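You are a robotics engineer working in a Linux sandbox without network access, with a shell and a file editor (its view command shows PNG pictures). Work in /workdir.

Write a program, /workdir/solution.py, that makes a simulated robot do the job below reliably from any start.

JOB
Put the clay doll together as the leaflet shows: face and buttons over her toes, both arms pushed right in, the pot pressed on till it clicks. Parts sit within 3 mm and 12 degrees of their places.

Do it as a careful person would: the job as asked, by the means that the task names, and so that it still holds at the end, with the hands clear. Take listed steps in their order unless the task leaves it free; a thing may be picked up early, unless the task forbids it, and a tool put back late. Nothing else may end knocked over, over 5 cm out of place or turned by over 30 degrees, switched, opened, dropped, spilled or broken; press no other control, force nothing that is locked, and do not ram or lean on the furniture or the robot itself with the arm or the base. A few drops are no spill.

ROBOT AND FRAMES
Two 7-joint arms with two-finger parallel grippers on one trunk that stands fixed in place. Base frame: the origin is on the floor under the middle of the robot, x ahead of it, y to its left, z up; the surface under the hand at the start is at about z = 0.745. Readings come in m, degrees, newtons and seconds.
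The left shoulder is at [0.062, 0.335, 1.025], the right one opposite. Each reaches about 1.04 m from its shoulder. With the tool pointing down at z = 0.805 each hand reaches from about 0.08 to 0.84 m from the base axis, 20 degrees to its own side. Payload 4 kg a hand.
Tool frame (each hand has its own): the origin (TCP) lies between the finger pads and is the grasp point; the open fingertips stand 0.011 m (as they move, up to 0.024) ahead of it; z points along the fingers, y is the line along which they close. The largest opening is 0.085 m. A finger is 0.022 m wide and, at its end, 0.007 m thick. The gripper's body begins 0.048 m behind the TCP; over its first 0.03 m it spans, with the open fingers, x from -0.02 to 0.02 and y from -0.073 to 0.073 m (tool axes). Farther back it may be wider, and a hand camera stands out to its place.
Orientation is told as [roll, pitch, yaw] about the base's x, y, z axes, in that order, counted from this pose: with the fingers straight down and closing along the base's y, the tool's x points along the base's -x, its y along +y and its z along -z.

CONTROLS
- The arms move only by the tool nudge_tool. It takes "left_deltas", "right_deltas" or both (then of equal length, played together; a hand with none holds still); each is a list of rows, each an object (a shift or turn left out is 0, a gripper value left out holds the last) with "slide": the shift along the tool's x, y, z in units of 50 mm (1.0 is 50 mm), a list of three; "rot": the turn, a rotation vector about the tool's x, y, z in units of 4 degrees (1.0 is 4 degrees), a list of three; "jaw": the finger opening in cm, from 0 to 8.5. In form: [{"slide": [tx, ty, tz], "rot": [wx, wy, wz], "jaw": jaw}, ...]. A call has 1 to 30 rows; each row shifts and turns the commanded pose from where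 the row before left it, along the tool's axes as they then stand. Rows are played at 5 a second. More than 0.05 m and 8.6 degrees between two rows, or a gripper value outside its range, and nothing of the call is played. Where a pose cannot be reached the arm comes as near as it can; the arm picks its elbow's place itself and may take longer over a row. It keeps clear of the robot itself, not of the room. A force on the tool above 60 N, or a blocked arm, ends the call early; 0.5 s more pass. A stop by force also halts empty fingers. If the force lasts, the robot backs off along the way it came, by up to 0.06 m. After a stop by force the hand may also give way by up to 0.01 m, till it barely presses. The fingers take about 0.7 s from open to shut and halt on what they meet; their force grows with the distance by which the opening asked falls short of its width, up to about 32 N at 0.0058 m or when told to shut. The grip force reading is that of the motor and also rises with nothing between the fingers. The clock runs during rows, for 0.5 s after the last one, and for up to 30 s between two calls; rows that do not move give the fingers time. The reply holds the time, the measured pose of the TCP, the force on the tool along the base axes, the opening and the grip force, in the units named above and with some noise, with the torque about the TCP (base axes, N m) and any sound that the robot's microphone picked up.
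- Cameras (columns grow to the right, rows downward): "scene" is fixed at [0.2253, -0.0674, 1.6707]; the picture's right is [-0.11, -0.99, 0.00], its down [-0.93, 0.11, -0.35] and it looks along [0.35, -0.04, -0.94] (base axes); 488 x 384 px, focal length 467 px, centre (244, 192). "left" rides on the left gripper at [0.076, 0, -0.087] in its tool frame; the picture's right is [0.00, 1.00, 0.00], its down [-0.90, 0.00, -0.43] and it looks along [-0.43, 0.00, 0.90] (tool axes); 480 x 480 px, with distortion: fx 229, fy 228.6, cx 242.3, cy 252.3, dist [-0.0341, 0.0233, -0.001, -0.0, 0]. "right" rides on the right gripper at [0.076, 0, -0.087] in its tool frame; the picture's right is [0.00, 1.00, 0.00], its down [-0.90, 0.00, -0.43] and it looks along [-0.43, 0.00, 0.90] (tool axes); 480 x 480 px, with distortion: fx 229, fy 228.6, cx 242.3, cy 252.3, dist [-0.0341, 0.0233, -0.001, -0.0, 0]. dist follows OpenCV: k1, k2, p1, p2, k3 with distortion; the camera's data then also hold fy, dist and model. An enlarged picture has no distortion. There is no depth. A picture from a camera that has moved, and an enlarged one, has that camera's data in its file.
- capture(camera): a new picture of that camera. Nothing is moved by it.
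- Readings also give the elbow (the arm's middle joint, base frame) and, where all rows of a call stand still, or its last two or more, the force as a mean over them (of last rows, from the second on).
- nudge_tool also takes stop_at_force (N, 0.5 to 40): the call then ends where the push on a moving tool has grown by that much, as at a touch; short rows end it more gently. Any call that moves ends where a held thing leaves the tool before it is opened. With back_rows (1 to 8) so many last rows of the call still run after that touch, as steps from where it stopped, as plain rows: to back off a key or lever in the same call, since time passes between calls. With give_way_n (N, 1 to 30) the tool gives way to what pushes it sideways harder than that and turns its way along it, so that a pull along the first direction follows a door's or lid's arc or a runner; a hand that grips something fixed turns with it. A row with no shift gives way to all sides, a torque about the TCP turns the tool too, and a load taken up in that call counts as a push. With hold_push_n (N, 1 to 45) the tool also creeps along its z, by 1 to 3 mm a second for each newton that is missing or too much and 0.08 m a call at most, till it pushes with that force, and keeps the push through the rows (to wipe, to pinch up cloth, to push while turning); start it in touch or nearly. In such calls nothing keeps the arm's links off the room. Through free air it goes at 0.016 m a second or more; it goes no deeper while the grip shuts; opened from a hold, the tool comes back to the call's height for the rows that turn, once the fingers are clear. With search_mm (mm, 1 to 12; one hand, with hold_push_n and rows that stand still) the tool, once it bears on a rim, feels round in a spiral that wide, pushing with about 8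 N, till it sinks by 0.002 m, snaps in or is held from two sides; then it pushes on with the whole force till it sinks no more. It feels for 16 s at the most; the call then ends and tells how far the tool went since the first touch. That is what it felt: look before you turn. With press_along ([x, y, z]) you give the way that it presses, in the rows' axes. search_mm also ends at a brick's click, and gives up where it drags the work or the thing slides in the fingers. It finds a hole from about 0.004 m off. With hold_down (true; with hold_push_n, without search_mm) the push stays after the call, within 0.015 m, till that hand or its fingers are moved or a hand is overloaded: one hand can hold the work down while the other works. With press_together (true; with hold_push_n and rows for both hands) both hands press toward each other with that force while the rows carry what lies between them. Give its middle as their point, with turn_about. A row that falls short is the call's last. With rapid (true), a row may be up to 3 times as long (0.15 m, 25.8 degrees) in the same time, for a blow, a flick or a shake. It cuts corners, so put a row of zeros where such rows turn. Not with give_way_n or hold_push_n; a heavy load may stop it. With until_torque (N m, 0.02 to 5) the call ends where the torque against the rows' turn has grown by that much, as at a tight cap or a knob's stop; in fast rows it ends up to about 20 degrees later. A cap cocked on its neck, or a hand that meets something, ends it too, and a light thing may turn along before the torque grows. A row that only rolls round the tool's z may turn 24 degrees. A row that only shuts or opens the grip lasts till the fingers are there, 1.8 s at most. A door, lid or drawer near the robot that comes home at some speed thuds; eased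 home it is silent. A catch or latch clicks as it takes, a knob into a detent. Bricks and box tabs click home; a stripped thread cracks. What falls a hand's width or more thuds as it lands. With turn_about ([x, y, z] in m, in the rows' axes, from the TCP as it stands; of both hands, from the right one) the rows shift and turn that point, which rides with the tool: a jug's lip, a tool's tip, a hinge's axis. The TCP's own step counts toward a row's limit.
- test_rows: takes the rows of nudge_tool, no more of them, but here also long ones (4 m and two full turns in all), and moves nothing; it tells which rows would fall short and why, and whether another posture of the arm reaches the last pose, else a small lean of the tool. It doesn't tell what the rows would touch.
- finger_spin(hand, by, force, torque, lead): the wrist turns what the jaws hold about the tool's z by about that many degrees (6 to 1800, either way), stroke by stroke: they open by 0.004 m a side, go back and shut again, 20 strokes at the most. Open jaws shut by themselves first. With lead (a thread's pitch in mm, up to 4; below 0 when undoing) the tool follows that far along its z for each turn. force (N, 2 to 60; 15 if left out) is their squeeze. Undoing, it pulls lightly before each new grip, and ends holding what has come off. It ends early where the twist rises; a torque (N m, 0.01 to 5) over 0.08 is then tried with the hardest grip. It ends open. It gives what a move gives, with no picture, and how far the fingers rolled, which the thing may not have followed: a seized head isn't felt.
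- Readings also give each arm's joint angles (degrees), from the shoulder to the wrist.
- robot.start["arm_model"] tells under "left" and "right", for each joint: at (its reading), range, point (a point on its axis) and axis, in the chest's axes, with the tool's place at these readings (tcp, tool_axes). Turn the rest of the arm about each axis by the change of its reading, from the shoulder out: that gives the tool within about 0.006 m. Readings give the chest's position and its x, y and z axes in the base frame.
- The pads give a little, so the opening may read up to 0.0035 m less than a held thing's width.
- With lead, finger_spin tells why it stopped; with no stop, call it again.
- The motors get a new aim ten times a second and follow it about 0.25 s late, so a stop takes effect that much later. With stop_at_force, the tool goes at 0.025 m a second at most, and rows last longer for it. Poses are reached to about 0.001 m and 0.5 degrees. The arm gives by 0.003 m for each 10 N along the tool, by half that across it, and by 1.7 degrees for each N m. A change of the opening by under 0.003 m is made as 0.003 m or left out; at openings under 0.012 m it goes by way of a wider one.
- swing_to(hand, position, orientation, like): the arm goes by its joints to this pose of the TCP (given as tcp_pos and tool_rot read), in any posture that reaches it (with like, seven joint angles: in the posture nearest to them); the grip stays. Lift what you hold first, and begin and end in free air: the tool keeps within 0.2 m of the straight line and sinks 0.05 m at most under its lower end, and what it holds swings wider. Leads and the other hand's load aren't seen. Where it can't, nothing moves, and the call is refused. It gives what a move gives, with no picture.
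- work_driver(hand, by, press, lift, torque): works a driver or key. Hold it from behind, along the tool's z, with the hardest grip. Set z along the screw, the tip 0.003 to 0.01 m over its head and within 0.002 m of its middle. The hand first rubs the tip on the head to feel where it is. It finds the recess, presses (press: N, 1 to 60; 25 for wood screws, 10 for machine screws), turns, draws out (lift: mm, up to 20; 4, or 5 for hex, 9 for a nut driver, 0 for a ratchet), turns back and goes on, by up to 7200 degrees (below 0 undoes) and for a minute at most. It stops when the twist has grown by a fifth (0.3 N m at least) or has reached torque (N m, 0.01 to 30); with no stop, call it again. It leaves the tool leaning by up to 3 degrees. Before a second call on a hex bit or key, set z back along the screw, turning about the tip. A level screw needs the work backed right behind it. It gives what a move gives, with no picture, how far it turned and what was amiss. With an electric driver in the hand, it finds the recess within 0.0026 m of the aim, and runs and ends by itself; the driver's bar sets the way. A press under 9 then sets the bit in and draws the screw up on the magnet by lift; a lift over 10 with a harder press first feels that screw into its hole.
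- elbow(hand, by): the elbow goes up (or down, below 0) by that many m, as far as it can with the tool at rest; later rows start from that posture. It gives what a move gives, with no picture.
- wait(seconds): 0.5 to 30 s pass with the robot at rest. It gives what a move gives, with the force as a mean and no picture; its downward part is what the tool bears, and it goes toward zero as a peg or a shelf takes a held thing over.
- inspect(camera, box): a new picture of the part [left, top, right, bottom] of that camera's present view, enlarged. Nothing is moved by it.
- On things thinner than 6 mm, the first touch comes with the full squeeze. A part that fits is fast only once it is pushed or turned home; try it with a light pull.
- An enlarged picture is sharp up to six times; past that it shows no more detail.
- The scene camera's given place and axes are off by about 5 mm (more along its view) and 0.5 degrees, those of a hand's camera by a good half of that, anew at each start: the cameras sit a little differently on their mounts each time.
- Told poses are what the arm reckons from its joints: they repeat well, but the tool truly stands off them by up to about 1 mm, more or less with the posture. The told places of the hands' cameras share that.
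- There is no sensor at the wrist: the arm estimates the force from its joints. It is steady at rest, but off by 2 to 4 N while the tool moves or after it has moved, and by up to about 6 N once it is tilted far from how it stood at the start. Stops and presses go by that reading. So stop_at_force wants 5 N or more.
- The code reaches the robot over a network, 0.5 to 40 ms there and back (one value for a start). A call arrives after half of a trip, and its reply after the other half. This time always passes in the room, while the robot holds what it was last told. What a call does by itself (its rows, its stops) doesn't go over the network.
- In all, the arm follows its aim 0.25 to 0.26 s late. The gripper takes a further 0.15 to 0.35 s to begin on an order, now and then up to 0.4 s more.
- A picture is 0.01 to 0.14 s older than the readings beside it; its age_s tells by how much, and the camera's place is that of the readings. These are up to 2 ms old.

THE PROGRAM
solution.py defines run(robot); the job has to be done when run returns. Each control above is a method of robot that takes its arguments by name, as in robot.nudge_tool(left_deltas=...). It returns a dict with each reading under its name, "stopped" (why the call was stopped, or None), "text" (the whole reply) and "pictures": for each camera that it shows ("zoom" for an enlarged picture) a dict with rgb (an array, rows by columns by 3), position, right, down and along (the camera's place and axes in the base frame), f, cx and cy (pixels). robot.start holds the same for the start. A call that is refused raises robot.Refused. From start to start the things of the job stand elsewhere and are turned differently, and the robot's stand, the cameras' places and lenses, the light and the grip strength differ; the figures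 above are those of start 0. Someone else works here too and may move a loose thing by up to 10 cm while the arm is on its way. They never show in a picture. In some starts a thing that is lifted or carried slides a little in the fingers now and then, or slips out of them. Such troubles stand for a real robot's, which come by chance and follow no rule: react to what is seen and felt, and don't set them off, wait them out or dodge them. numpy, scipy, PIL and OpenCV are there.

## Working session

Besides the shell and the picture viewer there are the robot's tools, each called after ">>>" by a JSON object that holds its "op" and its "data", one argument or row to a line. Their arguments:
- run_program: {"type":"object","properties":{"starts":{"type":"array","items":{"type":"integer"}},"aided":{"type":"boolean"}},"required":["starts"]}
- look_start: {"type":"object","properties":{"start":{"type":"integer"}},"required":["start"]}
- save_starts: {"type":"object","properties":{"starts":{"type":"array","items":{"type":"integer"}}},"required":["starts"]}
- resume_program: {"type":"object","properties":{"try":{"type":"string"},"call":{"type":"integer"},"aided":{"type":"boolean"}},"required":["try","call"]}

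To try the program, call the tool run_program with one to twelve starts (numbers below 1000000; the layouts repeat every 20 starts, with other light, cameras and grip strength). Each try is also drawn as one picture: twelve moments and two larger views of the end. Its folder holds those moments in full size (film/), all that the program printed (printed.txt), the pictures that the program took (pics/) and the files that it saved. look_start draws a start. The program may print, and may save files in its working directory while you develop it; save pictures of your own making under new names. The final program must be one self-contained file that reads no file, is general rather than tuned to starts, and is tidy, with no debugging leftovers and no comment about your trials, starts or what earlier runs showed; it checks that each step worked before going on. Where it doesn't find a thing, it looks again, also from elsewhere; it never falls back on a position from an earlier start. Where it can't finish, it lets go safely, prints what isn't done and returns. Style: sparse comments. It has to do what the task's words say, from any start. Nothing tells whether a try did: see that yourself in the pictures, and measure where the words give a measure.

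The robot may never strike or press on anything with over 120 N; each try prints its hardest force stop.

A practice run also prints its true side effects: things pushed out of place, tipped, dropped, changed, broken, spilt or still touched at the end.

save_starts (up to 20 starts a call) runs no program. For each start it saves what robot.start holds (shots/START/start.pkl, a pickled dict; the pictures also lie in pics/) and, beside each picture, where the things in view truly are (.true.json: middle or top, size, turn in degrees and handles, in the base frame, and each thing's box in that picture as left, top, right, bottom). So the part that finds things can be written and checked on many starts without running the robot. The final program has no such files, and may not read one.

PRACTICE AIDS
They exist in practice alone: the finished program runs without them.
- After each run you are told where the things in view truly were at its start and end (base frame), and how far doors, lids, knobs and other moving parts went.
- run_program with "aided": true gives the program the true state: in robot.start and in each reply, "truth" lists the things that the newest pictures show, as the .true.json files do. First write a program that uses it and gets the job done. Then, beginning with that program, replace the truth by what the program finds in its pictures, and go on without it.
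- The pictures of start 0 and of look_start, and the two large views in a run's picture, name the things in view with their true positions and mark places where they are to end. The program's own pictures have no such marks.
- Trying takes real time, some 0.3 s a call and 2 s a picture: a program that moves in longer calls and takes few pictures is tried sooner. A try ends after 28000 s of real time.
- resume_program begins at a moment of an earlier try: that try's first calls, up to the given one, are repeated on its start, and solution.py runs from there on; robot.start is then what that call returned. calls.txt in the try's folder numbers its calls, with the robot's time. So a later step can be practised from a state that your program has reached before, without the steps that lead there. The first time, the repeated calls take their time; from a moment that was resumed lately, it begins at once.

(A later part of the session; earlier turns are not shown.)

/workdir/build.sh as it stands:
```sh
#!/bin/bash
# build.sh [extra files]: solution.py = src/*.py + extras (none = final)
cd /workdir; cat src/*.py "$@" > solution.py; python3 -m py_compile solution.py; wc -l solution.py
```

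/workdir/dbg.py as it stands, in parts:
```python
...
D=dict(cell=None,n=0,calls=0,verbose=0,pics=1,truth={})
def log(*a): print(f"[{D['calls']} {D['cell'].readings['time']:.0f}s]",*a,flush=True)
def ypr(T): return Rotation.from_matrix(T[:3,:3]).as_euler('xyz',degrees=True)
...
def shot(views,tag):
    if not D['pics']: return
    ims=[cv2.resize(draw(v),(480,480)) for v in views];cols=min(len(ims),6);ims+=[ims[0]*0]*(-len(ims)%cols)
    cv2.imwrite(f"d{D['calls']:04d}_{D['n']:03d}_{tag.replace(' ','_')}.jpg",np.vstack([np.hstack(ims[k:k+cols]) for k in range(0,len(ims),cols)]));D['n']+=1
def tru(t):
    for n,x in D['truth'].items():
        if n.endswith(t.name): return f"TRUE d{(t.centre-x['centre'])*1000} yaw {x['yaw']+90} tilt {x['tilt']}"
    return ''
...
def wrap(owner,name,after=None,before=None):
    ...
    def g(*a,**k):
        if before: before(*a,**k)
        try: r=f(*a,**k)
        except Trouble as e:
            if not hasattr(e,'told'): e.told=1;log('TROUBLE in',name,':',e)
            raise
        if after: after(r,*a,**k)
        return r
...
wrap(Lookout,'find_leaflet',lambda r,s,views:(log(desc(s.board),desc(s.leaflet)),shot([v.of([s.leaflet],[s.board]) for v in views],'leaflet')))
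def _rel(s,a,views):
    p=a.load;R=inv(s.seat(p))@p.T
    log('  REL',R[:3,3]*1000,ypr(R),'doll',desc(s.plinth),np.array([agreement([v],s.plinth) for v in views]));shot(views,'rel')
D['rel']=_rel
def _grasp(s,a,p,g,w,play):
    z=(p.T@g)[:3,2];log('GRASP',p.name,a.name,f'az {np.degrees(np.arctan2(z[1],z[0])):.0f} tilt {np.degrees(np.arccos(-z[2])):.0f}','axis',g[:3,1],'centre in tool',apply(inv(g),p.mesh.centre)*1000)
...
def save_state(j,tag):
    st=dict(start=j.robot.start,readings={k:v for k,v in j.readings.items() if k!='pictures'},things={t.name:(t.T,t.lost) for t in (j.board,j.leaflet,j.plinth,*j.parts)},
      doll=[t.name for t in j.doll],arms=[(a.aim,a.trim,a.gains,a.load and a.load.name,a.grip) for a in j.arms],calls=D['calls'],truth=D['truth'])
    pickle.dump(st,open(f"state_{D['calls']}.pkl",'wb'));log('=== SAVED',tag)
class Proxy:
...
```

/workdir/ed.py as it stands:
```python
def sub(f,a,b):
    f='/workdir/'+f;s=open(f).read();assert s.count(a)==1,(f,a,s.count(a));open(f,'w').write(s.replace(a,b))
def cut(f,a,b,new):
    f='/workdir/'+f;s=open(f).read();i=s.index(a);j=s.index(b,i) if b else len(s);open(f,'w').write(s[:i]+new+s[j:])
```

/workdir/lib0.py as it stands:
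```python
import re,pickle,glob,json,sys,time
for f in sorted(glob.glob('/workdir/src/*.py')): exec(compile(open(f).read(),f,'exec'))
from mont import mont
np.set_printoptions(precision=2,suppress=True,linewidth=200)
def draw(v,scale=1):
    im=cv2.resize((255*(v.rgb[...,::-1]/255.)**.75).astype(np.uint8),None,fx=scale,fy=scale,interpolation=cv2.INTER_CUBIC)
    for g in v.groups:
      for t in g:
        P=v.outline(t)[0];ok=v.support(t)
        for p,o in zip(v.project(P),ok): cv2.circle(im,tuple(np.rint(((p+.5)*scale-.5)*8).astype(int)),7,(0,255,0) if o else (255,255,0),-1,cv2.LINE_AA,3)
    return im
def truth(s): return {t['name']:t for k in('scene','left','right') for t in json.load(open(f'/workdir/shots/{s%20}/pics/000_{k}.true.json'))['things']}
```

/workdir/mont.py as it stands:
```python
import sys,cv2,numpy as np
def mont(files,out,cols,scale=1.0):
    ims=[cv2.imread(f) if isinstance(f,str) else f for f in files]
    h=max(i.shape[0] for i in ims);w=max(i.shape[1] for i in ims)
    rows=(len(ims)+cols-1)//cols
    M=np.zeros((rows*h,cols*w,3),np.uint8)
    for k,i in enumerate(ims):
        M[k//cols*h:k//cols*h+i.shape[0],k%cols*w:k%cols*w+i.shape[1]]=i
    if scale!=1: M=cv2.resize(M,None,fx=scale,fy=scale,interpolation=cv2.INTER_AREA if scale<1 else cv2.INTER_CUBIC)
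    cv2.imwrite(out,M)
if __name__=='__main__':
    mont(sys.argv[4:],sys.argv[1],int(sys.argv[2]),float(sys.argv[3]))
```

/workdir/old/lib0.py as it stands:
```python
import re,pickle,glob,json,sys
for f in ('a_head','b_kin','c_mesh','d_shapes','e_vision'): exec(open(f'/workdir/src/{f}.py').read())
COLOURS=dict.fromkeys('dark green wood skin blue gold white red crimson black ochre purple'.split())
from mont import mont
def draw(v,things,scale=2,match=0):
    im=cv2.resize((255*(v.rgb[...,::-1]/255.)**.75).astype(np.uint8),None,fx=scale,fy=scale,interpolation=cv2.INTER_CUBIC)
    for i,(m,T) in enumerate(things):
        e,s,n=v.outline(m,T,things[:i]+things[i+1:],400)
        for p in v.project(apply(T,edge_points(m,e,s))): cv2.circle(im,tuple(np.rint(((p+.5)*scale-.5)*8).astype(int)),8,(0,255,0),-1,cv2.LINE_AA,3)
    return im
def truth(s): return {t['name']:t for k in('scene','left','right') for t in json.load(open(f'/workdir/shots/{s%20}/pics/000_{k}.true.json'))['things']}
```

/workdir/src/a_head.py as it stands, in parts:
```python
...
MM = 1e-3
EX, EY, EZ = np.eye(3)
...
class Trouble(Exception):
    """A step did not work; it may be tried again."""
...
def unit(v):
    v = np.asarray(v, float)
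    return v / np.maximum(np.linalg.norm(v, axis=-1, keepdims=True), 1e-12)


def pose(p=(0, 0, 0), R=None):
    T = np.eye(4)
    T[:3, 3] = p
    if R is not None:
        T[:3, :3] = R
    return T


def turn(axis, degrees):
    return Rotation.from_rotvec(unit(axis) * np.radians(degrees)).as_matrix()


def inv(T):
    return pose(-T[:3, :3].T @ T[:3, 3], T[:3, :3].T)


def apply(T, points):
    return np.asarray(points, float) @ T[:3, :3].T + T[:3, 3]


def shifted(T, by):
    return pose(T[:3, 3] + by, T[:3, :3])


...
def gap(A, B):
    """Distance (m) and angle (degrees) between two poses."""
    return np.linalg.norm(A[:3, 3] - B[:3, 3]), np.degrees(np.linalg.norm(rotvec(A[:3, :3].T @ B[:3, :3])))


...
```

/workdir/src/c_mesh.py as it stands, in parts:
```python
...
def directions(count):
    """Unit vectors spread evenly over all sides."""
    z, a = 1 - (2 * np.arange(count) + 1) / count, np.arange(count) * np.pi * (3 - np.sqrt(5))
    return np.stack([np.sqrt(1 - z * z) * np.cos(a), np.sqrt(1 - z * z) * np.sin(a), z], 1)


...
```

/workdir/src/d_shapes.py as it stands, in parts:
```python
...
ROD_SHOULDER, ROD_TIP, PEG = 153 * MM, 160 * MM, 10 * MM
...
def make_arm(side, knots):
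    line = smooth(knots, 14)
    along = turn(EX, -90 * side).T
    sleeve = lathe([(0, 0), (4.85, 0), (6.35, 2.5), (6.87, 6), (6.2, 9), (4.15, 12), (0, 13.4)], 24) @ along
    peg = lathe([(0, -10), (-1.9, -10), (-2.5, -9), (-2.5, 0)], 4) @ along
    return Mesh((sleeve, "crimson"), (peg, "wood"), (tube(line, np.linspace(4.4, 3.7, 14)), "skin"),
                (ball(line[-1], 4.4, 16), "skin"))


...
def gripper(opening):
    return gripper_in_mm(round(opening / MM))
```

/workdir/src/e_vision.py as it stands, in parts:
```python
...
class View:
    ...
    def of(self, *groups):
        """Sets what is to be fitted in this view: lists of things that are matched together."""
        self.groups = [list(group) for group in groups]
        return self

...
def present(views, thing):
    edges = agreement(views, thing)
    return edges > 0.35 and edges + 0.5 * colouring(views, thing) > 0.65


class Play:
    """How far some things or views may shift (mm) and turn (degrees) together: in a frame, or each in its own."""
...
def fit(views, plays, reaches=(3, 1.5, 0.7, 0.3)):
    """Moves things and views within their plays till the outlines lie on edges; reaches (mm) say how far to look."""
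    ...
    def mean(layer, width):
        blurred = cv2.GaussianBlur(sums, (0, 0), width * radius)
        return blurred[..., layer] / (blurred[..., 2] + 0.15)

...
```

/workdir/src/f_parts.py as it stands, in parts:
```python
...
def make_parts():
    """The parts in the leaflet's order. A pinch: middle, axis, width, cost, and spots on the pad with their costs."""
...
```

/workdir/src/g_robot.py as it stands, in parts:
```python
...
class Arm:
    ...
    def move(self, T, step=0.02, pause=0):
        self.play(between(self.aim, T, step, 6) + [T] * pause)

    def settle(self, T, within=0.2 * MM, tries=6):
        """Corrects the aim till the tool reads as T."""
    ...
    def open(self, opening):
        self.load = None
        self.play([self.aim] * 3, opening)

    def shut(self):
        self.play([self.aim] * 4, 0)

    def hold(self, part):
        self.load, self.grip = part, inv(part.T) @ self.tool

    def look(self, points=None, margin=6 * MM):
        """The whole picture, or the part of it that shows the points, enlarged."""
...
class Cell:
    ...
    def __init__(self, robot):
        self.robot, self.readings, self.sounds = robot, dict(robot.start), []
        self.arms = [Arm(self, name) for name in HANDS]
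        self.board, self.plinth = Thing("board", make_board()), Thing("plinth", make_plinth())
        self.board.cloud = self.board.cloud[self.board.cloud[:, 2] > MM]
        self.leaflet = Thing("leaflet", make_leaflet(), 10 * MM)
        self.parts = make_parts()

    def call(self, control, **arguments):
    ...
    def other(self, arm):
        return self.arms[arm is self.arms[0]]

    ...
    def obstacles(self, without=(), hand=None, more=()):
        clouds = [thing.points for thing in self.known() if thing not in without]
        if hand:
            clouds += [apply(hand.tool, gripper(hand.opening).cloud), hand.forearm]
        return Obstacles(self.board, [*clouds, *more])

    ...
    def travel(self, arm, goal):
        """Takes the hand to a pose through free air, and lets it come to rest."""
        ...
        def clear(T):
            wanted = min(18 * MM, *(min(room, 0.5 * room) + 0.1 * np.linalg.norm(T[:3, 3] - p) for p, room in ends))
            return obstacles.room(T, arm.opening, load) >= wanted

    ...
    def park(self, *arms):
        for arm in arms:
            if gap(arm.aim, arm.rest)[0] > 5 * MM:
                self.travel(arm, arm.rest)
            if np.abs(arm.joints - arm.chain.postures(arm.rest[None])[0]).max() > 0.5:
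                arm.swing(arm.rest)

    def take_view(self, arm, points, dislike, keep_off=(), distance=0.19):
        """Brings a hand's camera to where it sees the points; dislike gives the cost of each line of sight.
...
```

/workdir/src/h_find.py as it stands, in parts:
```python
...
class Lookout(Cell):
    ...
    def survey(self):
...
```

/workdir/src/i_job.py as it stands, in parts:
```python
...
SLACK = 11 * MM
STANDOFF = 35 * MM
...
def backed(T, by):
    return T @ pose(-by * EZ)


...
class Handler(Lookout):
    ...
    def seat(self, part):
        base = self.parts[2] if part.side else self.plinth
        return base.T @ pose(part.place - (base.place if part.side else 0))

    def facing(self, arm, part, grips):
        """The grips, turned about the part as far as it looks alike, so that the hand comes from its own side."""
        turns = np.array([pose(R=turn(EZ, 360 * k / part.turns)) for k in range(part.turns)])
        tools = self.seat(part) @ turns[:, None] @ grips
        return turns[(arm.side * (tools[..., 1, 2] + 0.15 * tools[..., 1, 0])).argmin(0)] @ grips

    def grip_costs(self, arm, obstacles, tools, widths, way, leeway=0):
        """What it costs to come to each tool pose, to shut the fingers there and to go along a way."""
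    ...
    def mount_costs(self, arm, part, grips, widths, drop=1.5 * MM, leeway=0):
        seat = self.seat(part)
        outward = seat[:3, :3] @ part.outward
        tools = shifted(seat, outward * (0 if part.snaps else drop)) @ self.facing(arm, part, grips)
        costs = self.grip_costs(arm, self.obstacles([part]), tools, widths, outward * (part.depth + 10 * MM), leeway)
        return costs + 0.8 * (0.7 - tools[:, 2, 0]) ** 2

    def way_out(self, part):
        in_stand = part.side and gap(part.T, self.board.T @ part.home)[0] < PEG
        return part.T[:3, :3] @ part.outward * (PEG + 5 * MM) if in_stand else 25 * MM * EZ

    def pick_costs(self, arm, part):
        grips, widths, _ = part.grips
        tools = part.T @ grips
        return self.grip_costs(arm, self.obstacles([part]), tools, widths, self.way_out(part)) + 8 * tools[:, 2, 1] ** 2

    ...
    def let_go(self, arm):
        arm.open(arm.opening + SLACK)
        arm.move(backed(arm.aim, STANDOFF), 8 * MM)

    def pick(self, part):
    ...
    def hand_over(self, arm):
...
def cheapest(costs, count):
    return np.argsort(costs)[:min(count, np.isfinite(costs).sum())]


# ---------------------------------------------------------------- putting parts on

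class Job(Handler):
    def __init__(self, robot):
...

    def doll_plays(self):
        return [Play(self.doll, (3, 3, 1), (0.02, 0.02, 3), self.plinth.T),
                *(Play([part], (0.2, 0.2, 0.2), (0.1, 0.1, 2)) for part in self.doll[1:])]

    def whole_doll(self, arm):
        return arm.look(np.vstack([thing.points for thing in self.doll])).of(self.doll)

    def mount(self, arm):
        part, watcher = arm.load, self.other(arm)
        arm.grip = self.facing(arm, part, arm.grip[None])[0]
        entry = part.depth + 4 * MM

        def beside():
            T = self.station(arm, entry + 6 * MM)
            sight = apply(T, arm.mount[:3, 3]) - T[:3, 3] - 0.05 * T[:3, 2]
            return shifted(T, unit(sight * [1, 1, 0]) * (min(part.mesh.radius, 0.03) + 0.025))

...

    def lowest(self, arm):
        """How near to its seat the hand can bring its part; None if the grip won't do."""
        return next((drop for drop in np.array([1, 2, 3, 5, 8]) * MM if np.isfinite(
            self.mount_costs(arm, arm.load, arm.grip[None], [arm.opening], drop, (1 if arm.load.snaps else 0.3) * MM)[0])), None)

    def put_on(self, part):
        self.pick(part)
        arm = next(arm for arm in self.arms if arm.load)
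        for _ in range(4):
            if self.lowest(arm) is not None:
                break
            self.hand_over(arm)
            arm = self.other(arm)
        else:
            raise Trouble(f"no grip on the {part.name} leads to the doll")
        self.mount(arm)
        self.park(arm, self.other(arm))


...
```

View /tmp/a.png

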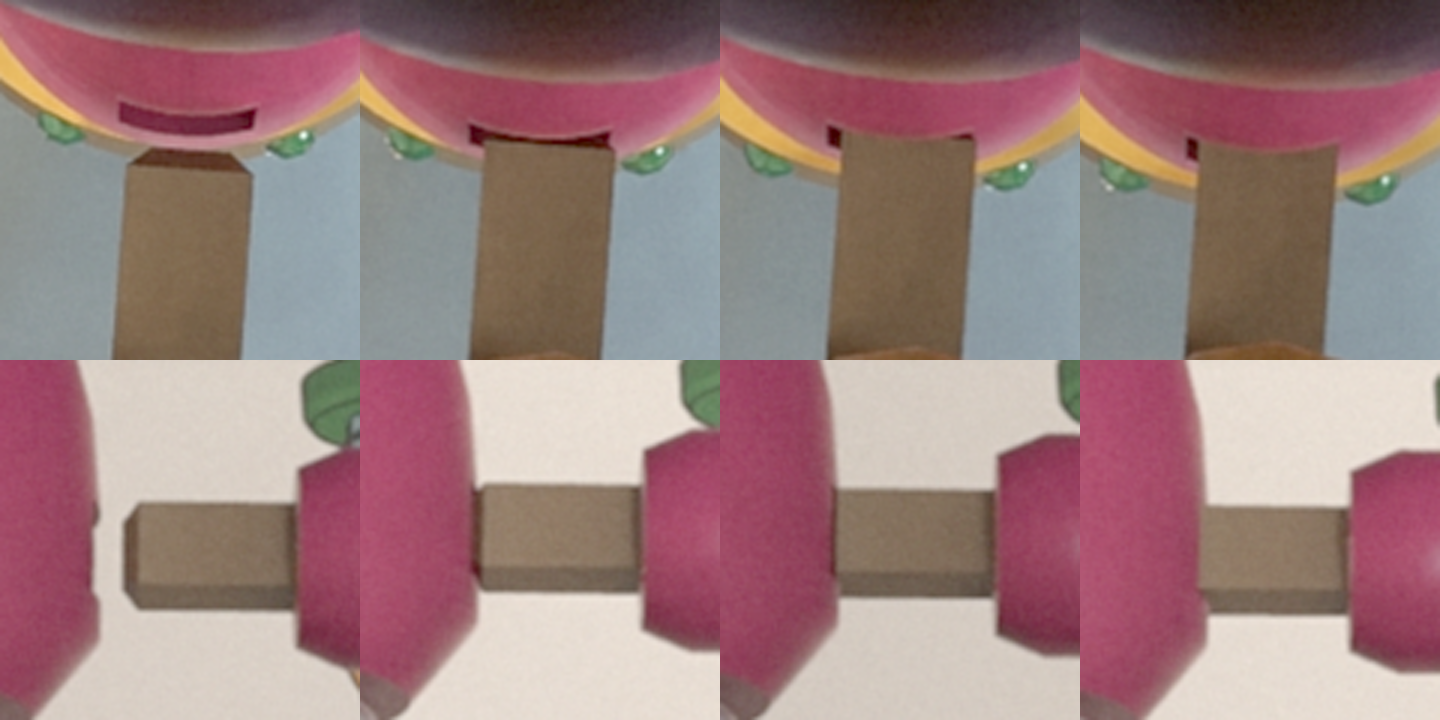

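```bash
cd /workdir; cat > /tmp/e.py <<'EOF'
from ed import *
sub('src/d_shapes.py','(0, -10), (-1.9, -10), (-2.5, -9)','(0, -10), (-1.6, -10), (-2.5, -9)')
cut('src/i_job.py','\n\n# ---------------------------------------------------------------- putting parts on',None,'')
EOF
./py /tmp/e.py; git mv src/i_job.py src/i_take.py 2>/dev/null || mv src/i_job.py src/i_take.py
cat > src/j_fit.py <<'EOF'


# ---------------------------------------------------------------- putting parts on

class Fitting:
    """One hand puts the part that it holds on the doll. The other one watches, and holds the doll where needed."""

    def __init__(self, job, arm):
        self.job, self.arm, self.helper, self.part = job, arm, job.other(arm), arm.load
        arm.grip = job.facing(arm, self.part, arm.grip[None])[0]
        self.entry = self.part.depth + 4 * MM
        self.side_views, self.own_views = [], []

    @property
    def outward(self):
        return self.job.seat(self.part)[:3, :3] @ self.part.outward

    @property
    def mouth(self):
        """Points around the place where the part first meets the doll."""
        return apply(self.job.seat(self.part), (self.part.depth - PEG) * self.part.outward + 12 * MM * directions(20))

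    def station(self, out):
        """The tool's pose when the part is so far out of its seat."""
        return shifted(self.job.seat(self.part), out * self.outward) @ self.arm.grip

    def beside(self):
        """The tool's pose short of the entry, with the part out of its camera's way to the doll."""
        T = self.station(self.entry + 6 * MM)
        back = T[:3, :3] @ (self.arm.mount[:3, 3] - 0.05 * EZ)
        return shifted(T, unit(back * [1, 1, 0]) * (min(self.part.mesh.radius, 0.03) + 0.025))

    def measure(self, reaches=(1.5, 0.6, 0.3)):
        """Finds the part and the doll in both hands' pictures."""
        job, part = self.job, self.part
        now = [hand.look(np.vstack([part.points, self.mouth])).of(job.doll, [part]) for hand in (self.arm, self.helper)]
        now[1].T = self.side_views[0].T
        pivot = pose(self.mouth.mean(0))
        plays = [Play([part], 2, 5, pose(part.centre)), Play(self.side_views + now[1:], 1.5, 0.2, pivot),
                 Play(self.own_views + now[:1], 0, 0.1, pivot), *job.doll_plays()]
        fit(self.own_views + self.side_views + now, plays, reaches)
        self.arm.hold(part)
        if not present(now, part):
            raise Trouble(f"the {part.name} has slid in the fingers")
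        return now

    def line_up(self):
        job, arm, helper, outward = self.job, self.arm, self.helper, self.outward
        sight = unit(self.mouth.mean(0) - apply(self.station(self.entry), arm.mount[:3, 3]))
        helper.open(0.085)
        job.take_view(helper, self.mouth, lambda rays: 10 * (rays @ outward + 0.15) ** 2 + 6 * (rays @ sight) ** 2,
                      [self.station(self.entry), self.station(0), self.beside()])
        self.side_views = [job.check_doll(helper), helper.look(self.mouth, 15 * MM).of(job.doll)]
        job.travel(arm, self.beside())
        self.own_views = [job.whole_doll(arm), arm.look(self.mouth, 15 * MM).of(job.doll)]
        self.measure((4, 2, 1, 0.5, 0.3))
        arm.move(self.station(self.entry + 6 * MM), 0.01)
        self.centre()

    def centre(self):
        self.arm.move(self.station(self.entry), 2 * MM, pause=2)
        for _ in range(3):
            meant = self.station(self.entry)
            self.arm.settle(meant, 0.4 * MM, 2)
            self.measure()
            distance, angle = gap(meant, self.station(self.entry))
            if distance < 0.7 * MM and angle < 2:
                return self.arm.settle(self.station(self.entry), 0.3 * MM, 3)
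        raise Trouble(f"the {self.part.name} won't line up")

    def step(self, way, offset=0):
        """Goes in by a way, steering the tool's reading onto the part's line. Returns how far the tool lags."""
        arm, outward = self.arm, self.outward
        miss = (self.station(0) - arm.tool)[:3, 3] + offset
        arm.move(shifted(arm.aim, 0.5 * (miss - outward * (miss @ outward)) - way * outward), 4 * MM)
        return (arm.tool - arm.aim)[:3, 3] @ outward

    def out(self, T):
        return (T - self.station(0))[:3, 3] @ self.outward

    def advance(self, end, step, offset=0):
        """Goes in till the part is so far out of its seat. False where it is held back."""
        way = self.out(self.arm.aim) - end
        count = max(1, int(np.ceil(way / step)))
        return all(self.step(way / count, offset) < 2 * MM for _ in range(count))

    def thread(self):
        """Lowers the part over the rod. Where it catches on the square shoulder, it is tried a little aside."""
        shoulder = ROD_SHOULDER - self.part.place[2]
        for k in range(12):
            offset = turn(EZ, 137.5 * k) @ EX * 0.3 * MM * np.sqrt(k)
            if self.advance(shoulder - 5 * MM, 1.2 * MM, offset):
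                break
            self.arm.move(self.station(shoulder + 3 * MM), 2 * MM)
        else:
            raise Trouble(f"the {self.part.name} catches on the rod")
        self.advance(self.job.lowest(self.arm) or 8 * MM, 8 * MM, offset)
        if self.out(self.arm.tool) > 10 * MM:
            raise Trouble(f"the {self.part.name} sticks on the rod")

    def press(self):
        """Pushes the part on till it clicks."""
        self.job.sounds.clear()
        while not any(self.job.sounds) and self.arm.force @ self.outward < 35 and self.out(self.arm.tool) > -4 * MM:
            self.step(MM)

    def brace(self):
        """The helper takes the bodice by its front and back."""
        job, helper, bodice = self.job, self.helper, self.job.parts[2]
        grips, widths, risks = bodice.grips
        tools = bodice.T @ grips
        pushing = apply(self.station(-2 * MM), gripper(self.arm.opening).cloud)
        costs = job.grip_costs(helper, job.obstacles([bodice], self.arm, [pushing]), tools, widths, 0 * EZ)
        best = cheapest(costs + np.where(np.abs(grips[:, 0, 1]) > 0.9, risks, np.inf), 1)
        if not len(best):
            raise Trouble("there is no way to hold the doll")
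        T = tools[best[0]]
        helper.open(widths[best[0]] + SLACK)
        job.travel(helper, backed(T, STANDOFF))
        view = helper.look(bodice.points, 25 * MM).of(job.doll)
        told = view.T
        fit([view], [Play([view], 1.5, 0)], (4, 2, 1, 0.5))
        helper.move(told @ inv(view.T) @ T, 6 * MM)
        helper.settle(helper.aim, 0.3 * MM, 3)
        helper.shut()

    def carry_out(self):
        job, part = self.job, self.part
        self.line_up()
        if part.side:
            self.advance(PEG - 3 * MM, MM)
            self.brace()
        if part.snaps:
            self.press()
        else:
            self.thread()
        job.let_go(self.arm)
        if part.side:
            job.let_go(self.helper)


class Job(Handler):
    def put_on(self, part):
        self.pick(part)
        arm = next(arm for arm in self.arms if arm.load)
        for _ in range(4):
            if self.lowest(arm) is not None:
                break
            self.hand_over(arm)
            arm = self.other(arm)
        else:
            raise Trouble(f"no grip on the {part.name} leads to the doll")
        Fitting(self, arm).carry_out()
        part.T = self.seat(part)
        self.doll.append(part)
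        self.park(arm, self.other(arm))


def run(robot):
    job = Job(robot)
    job.survey()
    for part in job.parts:
        if part not in job.doll:
            job.put_on(part)
EOF
cat > /tmp/e.py <<'EOF'
from ed import *
sub('src/g_robot.py','''        self.parts = make_parts()
''','''        self.parts, self.doll = make_parts(), [self.plinth]
''')
open('/workdir/src/h_find.py','a').write('''
    def doll_plays(self):
        return [Play(self.doll, (3, 3, 1), (0.02, 0.02, 3), self.plinth.T),
                *(Play([part], (0.2, 0.2, 0.2), (0.1, 0.1, 2)) for part in self.doll[1:])]

    def whole_doll(self, arm):
        return arm.look(np.vstack([thing.points for thing in self.doll])).of(self.doll)

    def check_doll(self, arm):
        view = self.whole_doll(arm)
        fit([view], self.doll_plays()[:1], (8, 3, 1, 0.5))
        if not present([view], self.plinth):
            self.plinth.lost = True
            raise Trouble("the doll isn't where it was")
        return view
''')
sub('src/i_take.py','''    def way_out(self, part):''','''    def lowest(self, arm):
        """How near to its seat the hand can bring its part; None if the grip won't do."""
        leeway = (1 if arm.load.snaps else 0.3) * MM
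        for drop in np.array([1, 2, 3, 5, 8]) * MM:
            if np.isfinite(self.mount_costs(arm, arm.load, arm.grip[None], [arm.opening], drop, leeway)[0]):
                return drop

    def way_out(self, part):''')
cut('dbg.py','def _rel(s,a,views):',"def _grasp",'''def _rel(now,f,*k):
    s=f.job;p=f.part;R=inv(s.seat(p))@p.T;views=f.own_views+f.side_views+now
    log('  REL',R[:3,3]*1000,ypr(R),'doll',ypr(s.plinth.T)[2].round(1),tru(s.plinth));shot(views,'rel')
wrap(Fitting,'measure',_rel)
def _step(r,f,way,offset=0):
    a=f.arm;m=(a.tool-f.station(f.out(a.tool)))[:3,3]*1000
    log(f'   out {f.out(a.tool)*1000:.1f} lag {r*1000:.1f} miss',m.round(1),f'{gap(a.tool,f.station(0))[1]:.1f} F',a.force,tru(f.part) if f.part.snaps else '')
wrap(Fitting,'step',_step)
''')
EOF
./py /tmp/e.py; ./build.sh dbg.py
```

```text
1690 solution.py
```

>>> {"op": "resume_program", "data": {
  "try": "014_start0",
  "call": 498,
  "aided": true
}}

```text
start 0: the program crashed; ended at 790 s after 95 calls; force stops 0; side effects: dl arm up is still touched; picture: runs/015_start0/film.png
truly, at the start (base frame, m): doll skirt middle [0.628, 0.04, 0.788], turned -90.0 degrees; doll belt middle [0.523, 0.12, 0.767], turned -90.0 degrees; doll bodice middle [0.628, 0.12, 0.779], turned -90.0 degrees; doll necklace middle [0.523, 0.04, 0.766], turned -90.0 degrees; doll head middle [0.48, -0.193, 0.772], turned 12.0 degrees; head pad middle [0.523, -0.29, 0.766], turned -90.0 degrees; raised arm middle [0.628, -0.264, 0.83], turned -90.0 degrees; lowered arm middle [0.62, -0.303, 0.789], turned -90.0 degrees; doll pot middle [0.681, -0.128, 0.767], turned -16.0 degrees; doll plinth middle [0.578, -0.085, 0.835], turned -90.0 degrees; doll board middle [0.578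, -0.085, 0.778], turned -90.0 degrees
truly, at the end (base frame, m): doll skirt middle [0.578, -0.086, 0.795], turned -91.0 degrees; doll belt middle [0.577, -0.087, 0.823], turned -90.0 degrees; doll bodice middle [0.577, -0.087, 0.843], turned -90.0 degrees; doll necklace middle [0.577, -0.087, 0.863], turned -90.0 degrees; doll head middle [0.582, -0.087, 0.883], turned -90.0 degrees; head pad middle [0.577, -0.088, 0.904], turned -90.0 degrees; raised arm middle [0.578, -0.054, 0.877], turned -91.0 degrees; lowered arm middle [0.62, -0.303, 0.789], turned -90.0 degrees; doll pot middle [0.577, -0.088, 0.921], turned -15.0 degrees; doll plinth middle [0.577, -0.086, 0.835], turned -90.0 degrees; doll board middle [0.578, -0.085, 0.778], turned -90.0 degrees; doll leaflet middle [0.854, -0.045, 0.878], turned -82.0 degrees; orange t-shirt middle [0.721, 0.355, 0.777], its own corners (two of the hem, then the upper outer ends) [[0.642, 0.35, 0.746], [0.714, 0.358, 0.746], [0.77, 0.256, 0.746], [0.666, 0.432, 0.746]], the middle of its top edge [0.805, 0.332, 0.75], 20% lying open
.  85. -19.  44.  90.] [-2.  1. -4.  0.  5. -1. -4.] [0.]
[575 770s] present 0.74 0.65 raised arm [577.2    4.76 848.31] [-0.53 -0.17 -3.35] TRUE d[ 0.49 -0.84 -0.38] yaw -5.0 tilt 1
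[575 770s]   REL [-1.75 72.9  -0.53] [-0.45 -0.19 -3.3 ] doll -0.5 TRUE d[ 0.96 -0.05  0.13] yaw 0.0 tilt 0
[581 778s] present 0.77 0.61 raised arm [579.34 -55.07 849.  ] [-0.81  0.2  -0.42] TRUE d[ 0.48 -0.54 -0.72] yaw -2.0 tilt 1
[581 778s]   REL [ 0.4  13.18  0.39] [-0.79  0.18 -0.45] doll -0.4 TRUE d[ 1.04 -0.21 -0.05] yaw 0.0 tilt 0
[585 782s]    out 12.7 lag -1.0 miss [-0.2 -0.  -0.6] 0.2 F [ 0.5  1.1 -0.8] TRUE d[ 0.83 -0.35 -0.6 ] yaw -1.0 tilt 0
[586 783s]    out 11.5 lag -1.3 miss [-0.3  0.   0.4] 0.2 F [ 0.4  1.  -1.4] TRUE d[ 0.73 -0.55 -0.6 ] yaw -1.0 tilt 0
[587 784s]    out 11.6 lag -0.2 miss [-0.2  0.   0.5] 0.2 F [-0.1  1.4 -1.5] TRUE d[ 0.83 -0.45 -0.5 ] yaw -1.0 tilt 0
[588 785s]    out 10.4 lag -0.4 miss [-0.4 -0.  -0.5] 0.2 F [ 1.2  0.9 -0.8] TRUE d[ 0.67 -0.65 -0.5 ] yaw -1.0 tilt 0
[589 785s]    out 9.3 lag -0.6 miss [ 0.9  0.  -0.5] 0.2 F [ 0.6  0.9 -1. ] TRUE d[ 0.93 -0.75 -0.5 ] yaw -1.0 tilt 0
[590 786s]    out 8.2 lag -0.7 miss [ 0.4  0.  -0.4] 0.2 F [ 0.7  1.6 -1.7] TRUE d[ 0.43 -0.85 -0.4 ] yaw -1.0 tilt 0
[591 787s]    out 7.5 lag -0.4 miss [0.5 0.  0.4] 0.2 F [ 0.7  2.2 -2.4] TRUE d[ 0.53 -0.53 -0.63] yaw -1.0 tilt 0
[592 788s]    out 6.6 lag -0.4 miss [-0.6 -0.   0.6] 0.3 F [ 1.2  2.9 -2.2] TRUE d[ 0.5  -1.45 -0.4 ] yaw -1.0 tilt 0
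[593 790s] TROUBLE in travel : the right hand has no free way
Traceback (most recent call last):
  File "solution.py", line 1597, in run
    job.put_on(part)
    ~~~~~~~~~~^^^^^^
  File "solution.py", line 1624, in g
    try: r=f(*a,**k)
           ~^^^^^^^^
  File "solution.py", line 1586, in put_on
    Fitting(self, arm).carry_out()
    ~~~~~~~~~~~~~~~~~~~~~~~~~~~~^^
  File "solution.py", line 1565, in carry_out
    self.brace()
    ~~~~~~~~~~^^
  File "solution.py", line 1552, in brace
    job.travel(helper, backed(T, STANDOFF))
    ~~~~~~~~~~^^^^^^^^^^^^^^^^^^^^^^^^^^^^^
  File "solution.py", line 1624, in g
    try: r=f(*a,**k)
           ~^^^^^^^^
  File "solution.py", line 1066, in travel
    raise Trouble(f"the {arm.name} hand has no free way")
<run_path>.Trouble: the right hand has no free way
```

```bash
cd /workdir; cat > lg <<'EOF'
#!/bin/bash
# lg run first last [exclude-regex]
f=$(ls -d /workdir/runs/$1* | head -1)/printed.txt
awk -v a=$2 -v b=$3 '{n=substr($1,2)+0; if($1!~/^\[/) n=m; m=n; if(n>=a&&n<=b)print}' $f | grep -v -E "${4:-zzzz}" | sed -E 's/ +/ /g; s/\[ /[/g; s/ \]/]/g; s/TRUE //' | cut -c1-170
EOF
chmod +x lg; ./lg 015 498 575 "present"
cat >> lib0.py <<'EOF'
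class FakeRobot:
    class Refused(Exception): pass
def load(f):
    st=pickle.load(open(glob.glob('/workdir/runs/'+f)[0],'rb'));r=FakeRobot();r.start=st['start']
    j=Job(r);j.readings.update(st['readings']);by={t.name:t for t in (j.board,j.leaflet,j.plinth,*j.parts)}
    for n,(T,l) in st['things'].items(): by[n].T,by[n].lost=T,l
    j.doll=[by[n] for n in st['doll']]
    for a,(a.aim,a.trim,a.gains,l,a.grip) in zip(j.arms,st['arms']): a.load=by.get(l)
    return j
def azt(T): z=T[:3,2];return f'az {np.degrees(np.arctan2(z[1],z[0])):.0f} tilt {np.degrees(np.arccos(-z[2])):.0f} cam {T[2,0]:.1f}'
EOF
./py - <<'EOF'
from lib0 import *
j=load('015*/state_*.pkl')
for p in j.parts[7:]:
  G,W,K=p.grips
  for a in j.arms:
    pc=j.pick_costs(a,p);mc=j.mount_costs(a,p,G,W)
    print(p.name,a.name,np.isfinite(pc).sum(),np.isfinite(mc).sum())
    for lab,c in (('both',pc+mc+K),('pick',pc+K),('mount',mc+K)):
      for k in cheapest(c+np.where(W>0.012,0,np.inf),3): print('   ',lab,azt(p.T@G[k]),W[k],(inv(G[k])@[0,.006*p.side,0,1])[:3]*1000,pc[k].round(1),mc[k].round(1),K[k])
  p.T=j.seat(p);j.doll.append(p)
EOF
```

```text
[498 643s] GRASP pot right az 92 tilt 36 axis [0. 1. 0.] centre in tool [-4.62 0. 16.94]
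[500 661s] travel right [681.82 -155.31 812.27] az 92 tilt 36 cam 0.6 [-8. 62. -17. 63. -25. 60. 104.] [-5. 2. -13. -0. 14. -2. -8.] [0.]
[508 669s] shut 0.0291 [-0.8 -0.4 0.9]
[514 681s] travel left [596.68 -15.23 949.03] az -105 tilt 55 cam -0.8 [8. 53. -2. 66. -55. 78. -63.] [-12. 3. -26. -0. 20. -10. -10.] [0.]
[517 684s] travel right [574.31 -132.86 954.32] az 89 tilt 36 cam 0.6 [-10. 37. -20. 86. -28. 58. 100.] [-7. 2. -12. -1. 9. -2. -7.] [0.]
[521 684s] REL [-3.42 -40.92 16.18] [-0.76 -0.29 -0.89] doll -0.2 d[-0.14 -0.31 0.08] yaw 0.0 tilt 0
[527 691s] REL [-0.01 0.84 11.31] [0.83 0.11 -0.91] doll 0.0 d[-0.16 -0.26 -0.13] yaw 0.0 tilt 0
[531 696s] out 10.3 lag -1.5 miss [-0.4 0.3 0.] 0.2 F [-0.6 1.3 0.6] d[-0.58 -0.02 -0.04] yaw 75.0 tilt 0
[532 696s] out 9.8 lag -1.0 miss [-0.1 -0.1 -0.] 0.3 F [0.5 -0.2 -3.6] d[-0.28 -0.45 0.44] yaw 75.0 tilt 1
[533 697s] out 8.5 lag -1.3 miss [0.1 0.1 0.] 0.3 F [0.5 -0.7 -3.1] d[-0.08 -0.25 0.14] yaw 75.0 tilt 1
[534 698s] out 7.7 lag -1.1 miss [-0.1 0. 0.] 0.3 F [-1.3 -0.5 -1.5] d[-0.28 -0.35 0.34] yaw 75.0 tilt 1
[535 698s] out 7.6 lag -0.2 miss [-0.2 0. 0.] 0.3 F [-1.2 -0.6 -1.8] d[-0.38 -0.35 0.24] yaw 75.0 tilt 1
[536 699s] out 6.2 lag -0.6 miss [-0.1 0. 0.] 0.4 F [-1.2 -0.2 -2.] d[-0.31 -0.35 -0.16] yaw 75.0 tilt 1
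[537 700s] out 5.5 lag -0.3 miss [-0.1 0.1 0.] 0.2 F [-2. 1. -2.2] d[-0.28 -0.22 0.16] yaw 75.0 tilt 0
[538 701s] out 4.3 lag -0.5 miss [-0.4 0.1 0.] 0.3 F [-0.6 0.6 -1.9] d[-0.61 -0.22 -0.04] yaw 75.0 tilt 1
[539 701s] out 3.1 lag -0.7 miss [-0.2 0.3 0.] 0.2 F [-1.9 0.1 -1.7] d[-0.38 -0.02 0.76] yaw 75.0 tilt 1
[540 702s] out 2.2 lag -0.6 miss [0.3 -0.3 -0.] 0.3 F [-2.9 0.3 -1.1] d[-0.91 0.38 -0.14] yaw 75.0 tilt 0
[541 703s] out 2.0 lag 0.2 miss [0.1 0.1 0.] 0.2 F [-2.7 0. 1.3] d[-0.08 -0.22 0.66] yaw 75.0 tilt 0
[542 703s] out 1.9 lag 1.1 miss [0.1 0.2 0.] 0.2 F [-2.7 -0.4 3.2] d[-0.08 -0.09 0.57] yaw 75.0 tilt 0
[543 704s] out 1.8 lag 2.0 miss [0.1 0.1 0.] 0.2 F [-2.6 0.5 4.7] d[-0.07 -0.16 0.48] yaw 75.0 tilt 0
[544 705s] out 1.7 lag 2.9 miss [0.2 0.2 0.] 0.1 F [-3.3 -0.7 6.5] d[-0.96 -0.09 0.37] yaw 75.0 tilt 0
[545 706s] ! nudge_tool {'heard': 'snap'}
[545 706s] out 0.8 lag 3.0 miss [-0.3 0.2 0.] 0.1 F [-1.9 1.8 4.8] d[-0.44 -0.06 0.48] yaw 75.0 tilt 0
[548 712s] travel right [450. -270. 1040.] az 75 tilt 20 cam 0.3 [-18. 10. -14. 100. -19. 67. 87.] [-14. 2. -18. -1. 4. -1. -4.] [0.]
[550 720s] travel left [450. 270. 1040.] az -75 tilt 20 cam 0.3 [-22. 11. -18. 100. -18. 67. 86.] [-11. 1. -13. -0. 4. -1. -4.] [0.]
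[550 720s] === SAVED pot
[550 720s] GRASP raised arm left az -88 tilt 38 axis [-1. 0. 0.] centre in tool [9.34 0. 21.9]
[553 745s] travel left [626.38 -222.98 868.64] az -88 tilt 38 cam 0.6 [25. 64. -24. 47. -13. 49. 63.] [-3. 2. -12. -0. 14. -1. -7.] [0.04]
[561 753s] shut 0.0084 [1.3 -0.5 -1.6]
[566 763s] travel right [469.31 -67.97 921.13] az 0 tilt 45 cam -0.7 [37. 25. -22. 126. 92. 44. 45.] [-8. 2. -11. -0. 1. 6. 1.] [0.18]
[571 770s] travel left [576.94 32.17 886.01] az -91 tilt 37 cam 0.6 [-6. 48. -32. 85. -19. 44. 90.] [-2. 1. -4. 0. 5. -1. -4.] [0.]
[575 770s] REL [-1.75 72.9 -0.53] [-0.45 -0.19 -3.3] doll -0.5 d[0.96 -0.05 0.13] yaw 0.0 tilt 0
raised arm left 147 284
    mount az -88 tilt 62 cam 0.9 0.0137 [ 5.5   0.   18.89] inf 0.5 0.3
    mount az -88 tilt 50 cam 0.8 0.0137 [ 5.5   0.   18.89] inf 0.6 0.3
    mount az -88 tilt 74 cam 1.0 0.0137 [-5.5   0.   18.89] inf 0.6 0.3
raised arm right 690 120
lowered arm left 0 0
lowered arm right 34 74
    both az 89 tilt 38 cam 0.6 0.0137 [ 7.3   0.   20.69] 0.5 0.4 0.6
    both az 89 tilt 26 cam 0.4 0.0137 [ 7.3   0.   20.69] 0.5 0.5 0.6
    both az 89 tilt 26 cam -0.4 0.0137 [-7.3   0.   20.69] 0.5 1.4 0.6
    pick az 90 tilt 2 cam 0.0 0.0137 [ 5.5   0.   18.89] 0.6 inf 0.3
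    pick az 90 tilt 2 cam -0.0 0.0137 [-5.5   0.   18.89] 0.6 inf 0.3
    pick az 90 tilt 2 cam 0.0 0.0137 [ 7.3   0.   20.69] 0.5 inf 0.6
    mount az 89 tilt 38 cam 0.6 0.0137 [ 5.5   0.   18.89] inf 0.5 0.3
    mount az 89 tilt 62 cam 0.9 0.0137 [ 5.5   0.   18.89] inf 0.5 0.3
    mount az 89 tilt 50 cam 0.8 0.0137 [ 5.5   0.   18.89] inf 0.5 0.3
```

```bash
cd /workdir; ./py - <<'EOF'
from ed import *
sub('dbg.py',"e.told=1;log('TROUBLE in',name,':',e)","e.told=1;log('TROUBLE in',name,':',e);D['args']=[x for x in a if isinstance(x,np.ndarray)];save_state(D['cell'],'')")
sub('dbg.py',"calls=D['calls'],truth=D['truth'])\n    pickle","calls=D['calls'],truth=D['truth'],args=D.get('args'))\n    pickle")
sub('dbg.py',";log('=== SAVED',tag)",";tag and log('=== SAVED',tag)")
sub('lib0.py',"    return j\n","    j.args=st.get('args')\n    return j\n")
EOF
./build.sh dbg.py
```

```text
1690 solution.py
```

>>> {"op": "resume_program", "data": {
  "try": "015_start0",
  "call": 550,
  "aided": true
}}

```text
start 0: the program crashed; ended at 799 s after 51 calls; force stops 0; side effects: dl arm up is still touched; picture: runs/016_start0/film.png
truly, at the start (base frame, m): doll skirt middle [0.628, 0.04, 0.788], turned -90.0 degrees; doll belt middle [0.523, 0.12, 0.767], turned -90.0 degrees; doll bodice middle [0.628, 0.12, 0.779], turned -90.0 degrees; doll necklace middle [0.523, 0.04, 0.766], turned -90.0 degrees; doll head middle [0.48, -0.193, 0.772], turned 12.0 degrees; head pad middle [0.523, -0.29, 0.766], turned -90.0 degrees; raised arm middle [0.628, -0.264, 0.83], turned -90.0 degrees; lowered arm middle [0.62, -0.303, 0.789], turned -90.0 degrees; doll pot middle [0.681, -0.128, 0.767], turned -16.0 degrees; doll plinth middle [0.578, -0.085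, 0.835], turned -90.0 degrees; doll board middle [0.578, -0.085, 0.778], turned -90.0 degrees
truly, at the end (base frame, m): doll skirt middle [0.577, -0.083, 0.794], turned -91.0 degrees; doll belt middle [0.577, -0.084, 0.823], turned -90.0 degrees; doll bodice middle [0.577, -0.084, 0.843], turned -90.0 degrees; doll necklace middle [0.577, -0.085, 0.863], turned -90.0 degrees; doll head middle [0.582, -0.085, 0.883], turned -91.0 degrees; head pad middle [0.577, -0.085, 0.904], turned -90.0 degrees; raised arm middle [0.578, -0.052, 0.877], turned -90.0 degrees; lowered arm middle [0.619, -0.3, 0.789], turned -90.0 degrees; doll pot middle [0.577, -0.085, 0.921], turned -15.0 degrees; doll plinth middle [0.577, -0.084, 0.835], turned -90.0 degrees; doll board middle [0.577, -0.082, 0.778], turned -90.0 degrees; doll leaflet middle [0.854, -0.045, 0.878], turned -82.0 degrees; orange t-shirt middle [0.721, 0.355, 0.777], its own corners (two of the hem, then the upper outer ends) [[0.642, 0.35, 0.746], [0.714, 0.358, 0.746], [0.77, 0.256, 0.746], [0.666, 0.432, 0.746]], the middle of its top edge [0.805, 0.332, 0.75], 20% lying open
9] [-0.4   0.78  0.45] doll -0.4 TRUE d[ 1.33 -0.47 -0.3 ] yaw 0.0 tilt 0
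[585 783s] present 0.79 0.61 raised arm [578.27 -51.65 848.4 ] [-1.56 -1.51 -3.95] TRUE d[ 1.03 -0.72 -0.42] yaw -5.0 tilt 2
[585 783s]   REL [ 0.02 13.87 -0.09] [-1.53 -1.58 -4.03] doll -0.4 TRUE d[ 1.37 -0.36 -0.12] yaw 0.0 tilt 0
[589 787s] present 0.80 0.59 raised arm [578.49 -52.08 847.76] [-0.38 -0.43 -1.05] TRUE d[ 0.4  -0.74 -0.92] yaw -1.0 tilt 1
[589 787s]   REL [ 0.38 13.45 -0.69] [-0.37 -0.52 -1.34] doll -0.4 TRUE d[ 1.32 -0.36 -0.12] yaw 0.0 tilt 0
[593 792s]    out 13.1 lag -0.5 miss [-0.2 -0.  -0.1] 0.2 F [ 1.8  1.  -0.7] TRUE d[ 0.86 -0.24 -0.25] yaw 0.0 tilt 0
[594 792s]    out 12.1 lag -0.5 miss [-0.3 -0.  -0.2] 0.2 F [ 1.6  1.5 -1. ] TRUE d[ 0.76 -0.24 -0.35] yaw 0.0 tilt 0
[595 793s]    out 11.1 lag -0.6 miss [-0.2 -0.  -0.3] 0.2 F [ 1.4  1.5 -1.4] TRUE d[ 0.86 -0.24 -0.45] yaw 0.0 tilt 0
[596 794s]    out 10.2 lag -0.5 miss [-0.4 -0.  -0.2] 0.2 F [ 1.5  1.5 -1.4] TRUE d[ 0.66 -0.14 -0.35] yaw 0.0 tilt 0
[597 794s]    out 9.2 lag -0.6 miss [ 0.5  0.  -0.1] 0.2 F [ 1.4  1.5 -1.1] TRUE d[ 0.6  -0.16 -0.22] yaw 0.0 tilt 0
[598 795s]    out 8.9 lag 0.1 miss [ 0.5  0.  -0.1] 0.2 F [ 1.3  3.  -0.5] TRUE d[ 0.56 -0.44 -0.25] yaw 0.0 tilt 0
[599 796s]    out 7.5 lag -0.4 miss [0.5 0.  0.7] 0.1 F [1.8 3.5 0.1] TRUE d[ 0.59 -0.84 -0.45] yaw 0.0 tilt 0
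[600 796s]    out 7.5 lag 0.5 miss [-0.   0.   0.7] 0.0 F [2.6 3.7 1. ] TRUE d[ 0.13 -0.83 -0.45] yaw 0.0 tilt 0
[601 799s] TROUBLE in travel : the right hand has no free way
Traceback (most recent call last):
  File "solution.py", line 1597, in run
    job.put_on(part)
    ~~~~~~~~~~^^^^^^
  File "solution.py", line 1624, in g
    try: r=f(*a,**k)
           ~^^^^^^^^
  File "solution.py", line 1586, in put_on
    Fitting(self, arm).carry_out()
    ~~~~~~~~~~~~~~~~~~~~~~~~~~~~^^
  File "solution.py", line 1565, in carry_out
    self.brace()
    ~~~~~~~~~~^^
  File "solution.py", line 1552, in brace
    job.travel(helper, backed(T, STANDOFF))
    ~~~~~~~~~~^^^^^^^^^^^^^^^^^^^^^^^^^^^^^
  File "solution.py", line 1624, in g
    try: r=f(*a,**k)
           ~^^^^^^^^
  File "solution.py", line 1066, in travel
    raise Trouble(f"the {arm.name} hand has no free way")
<run_path>.Trouble: the right hand has no free way
```

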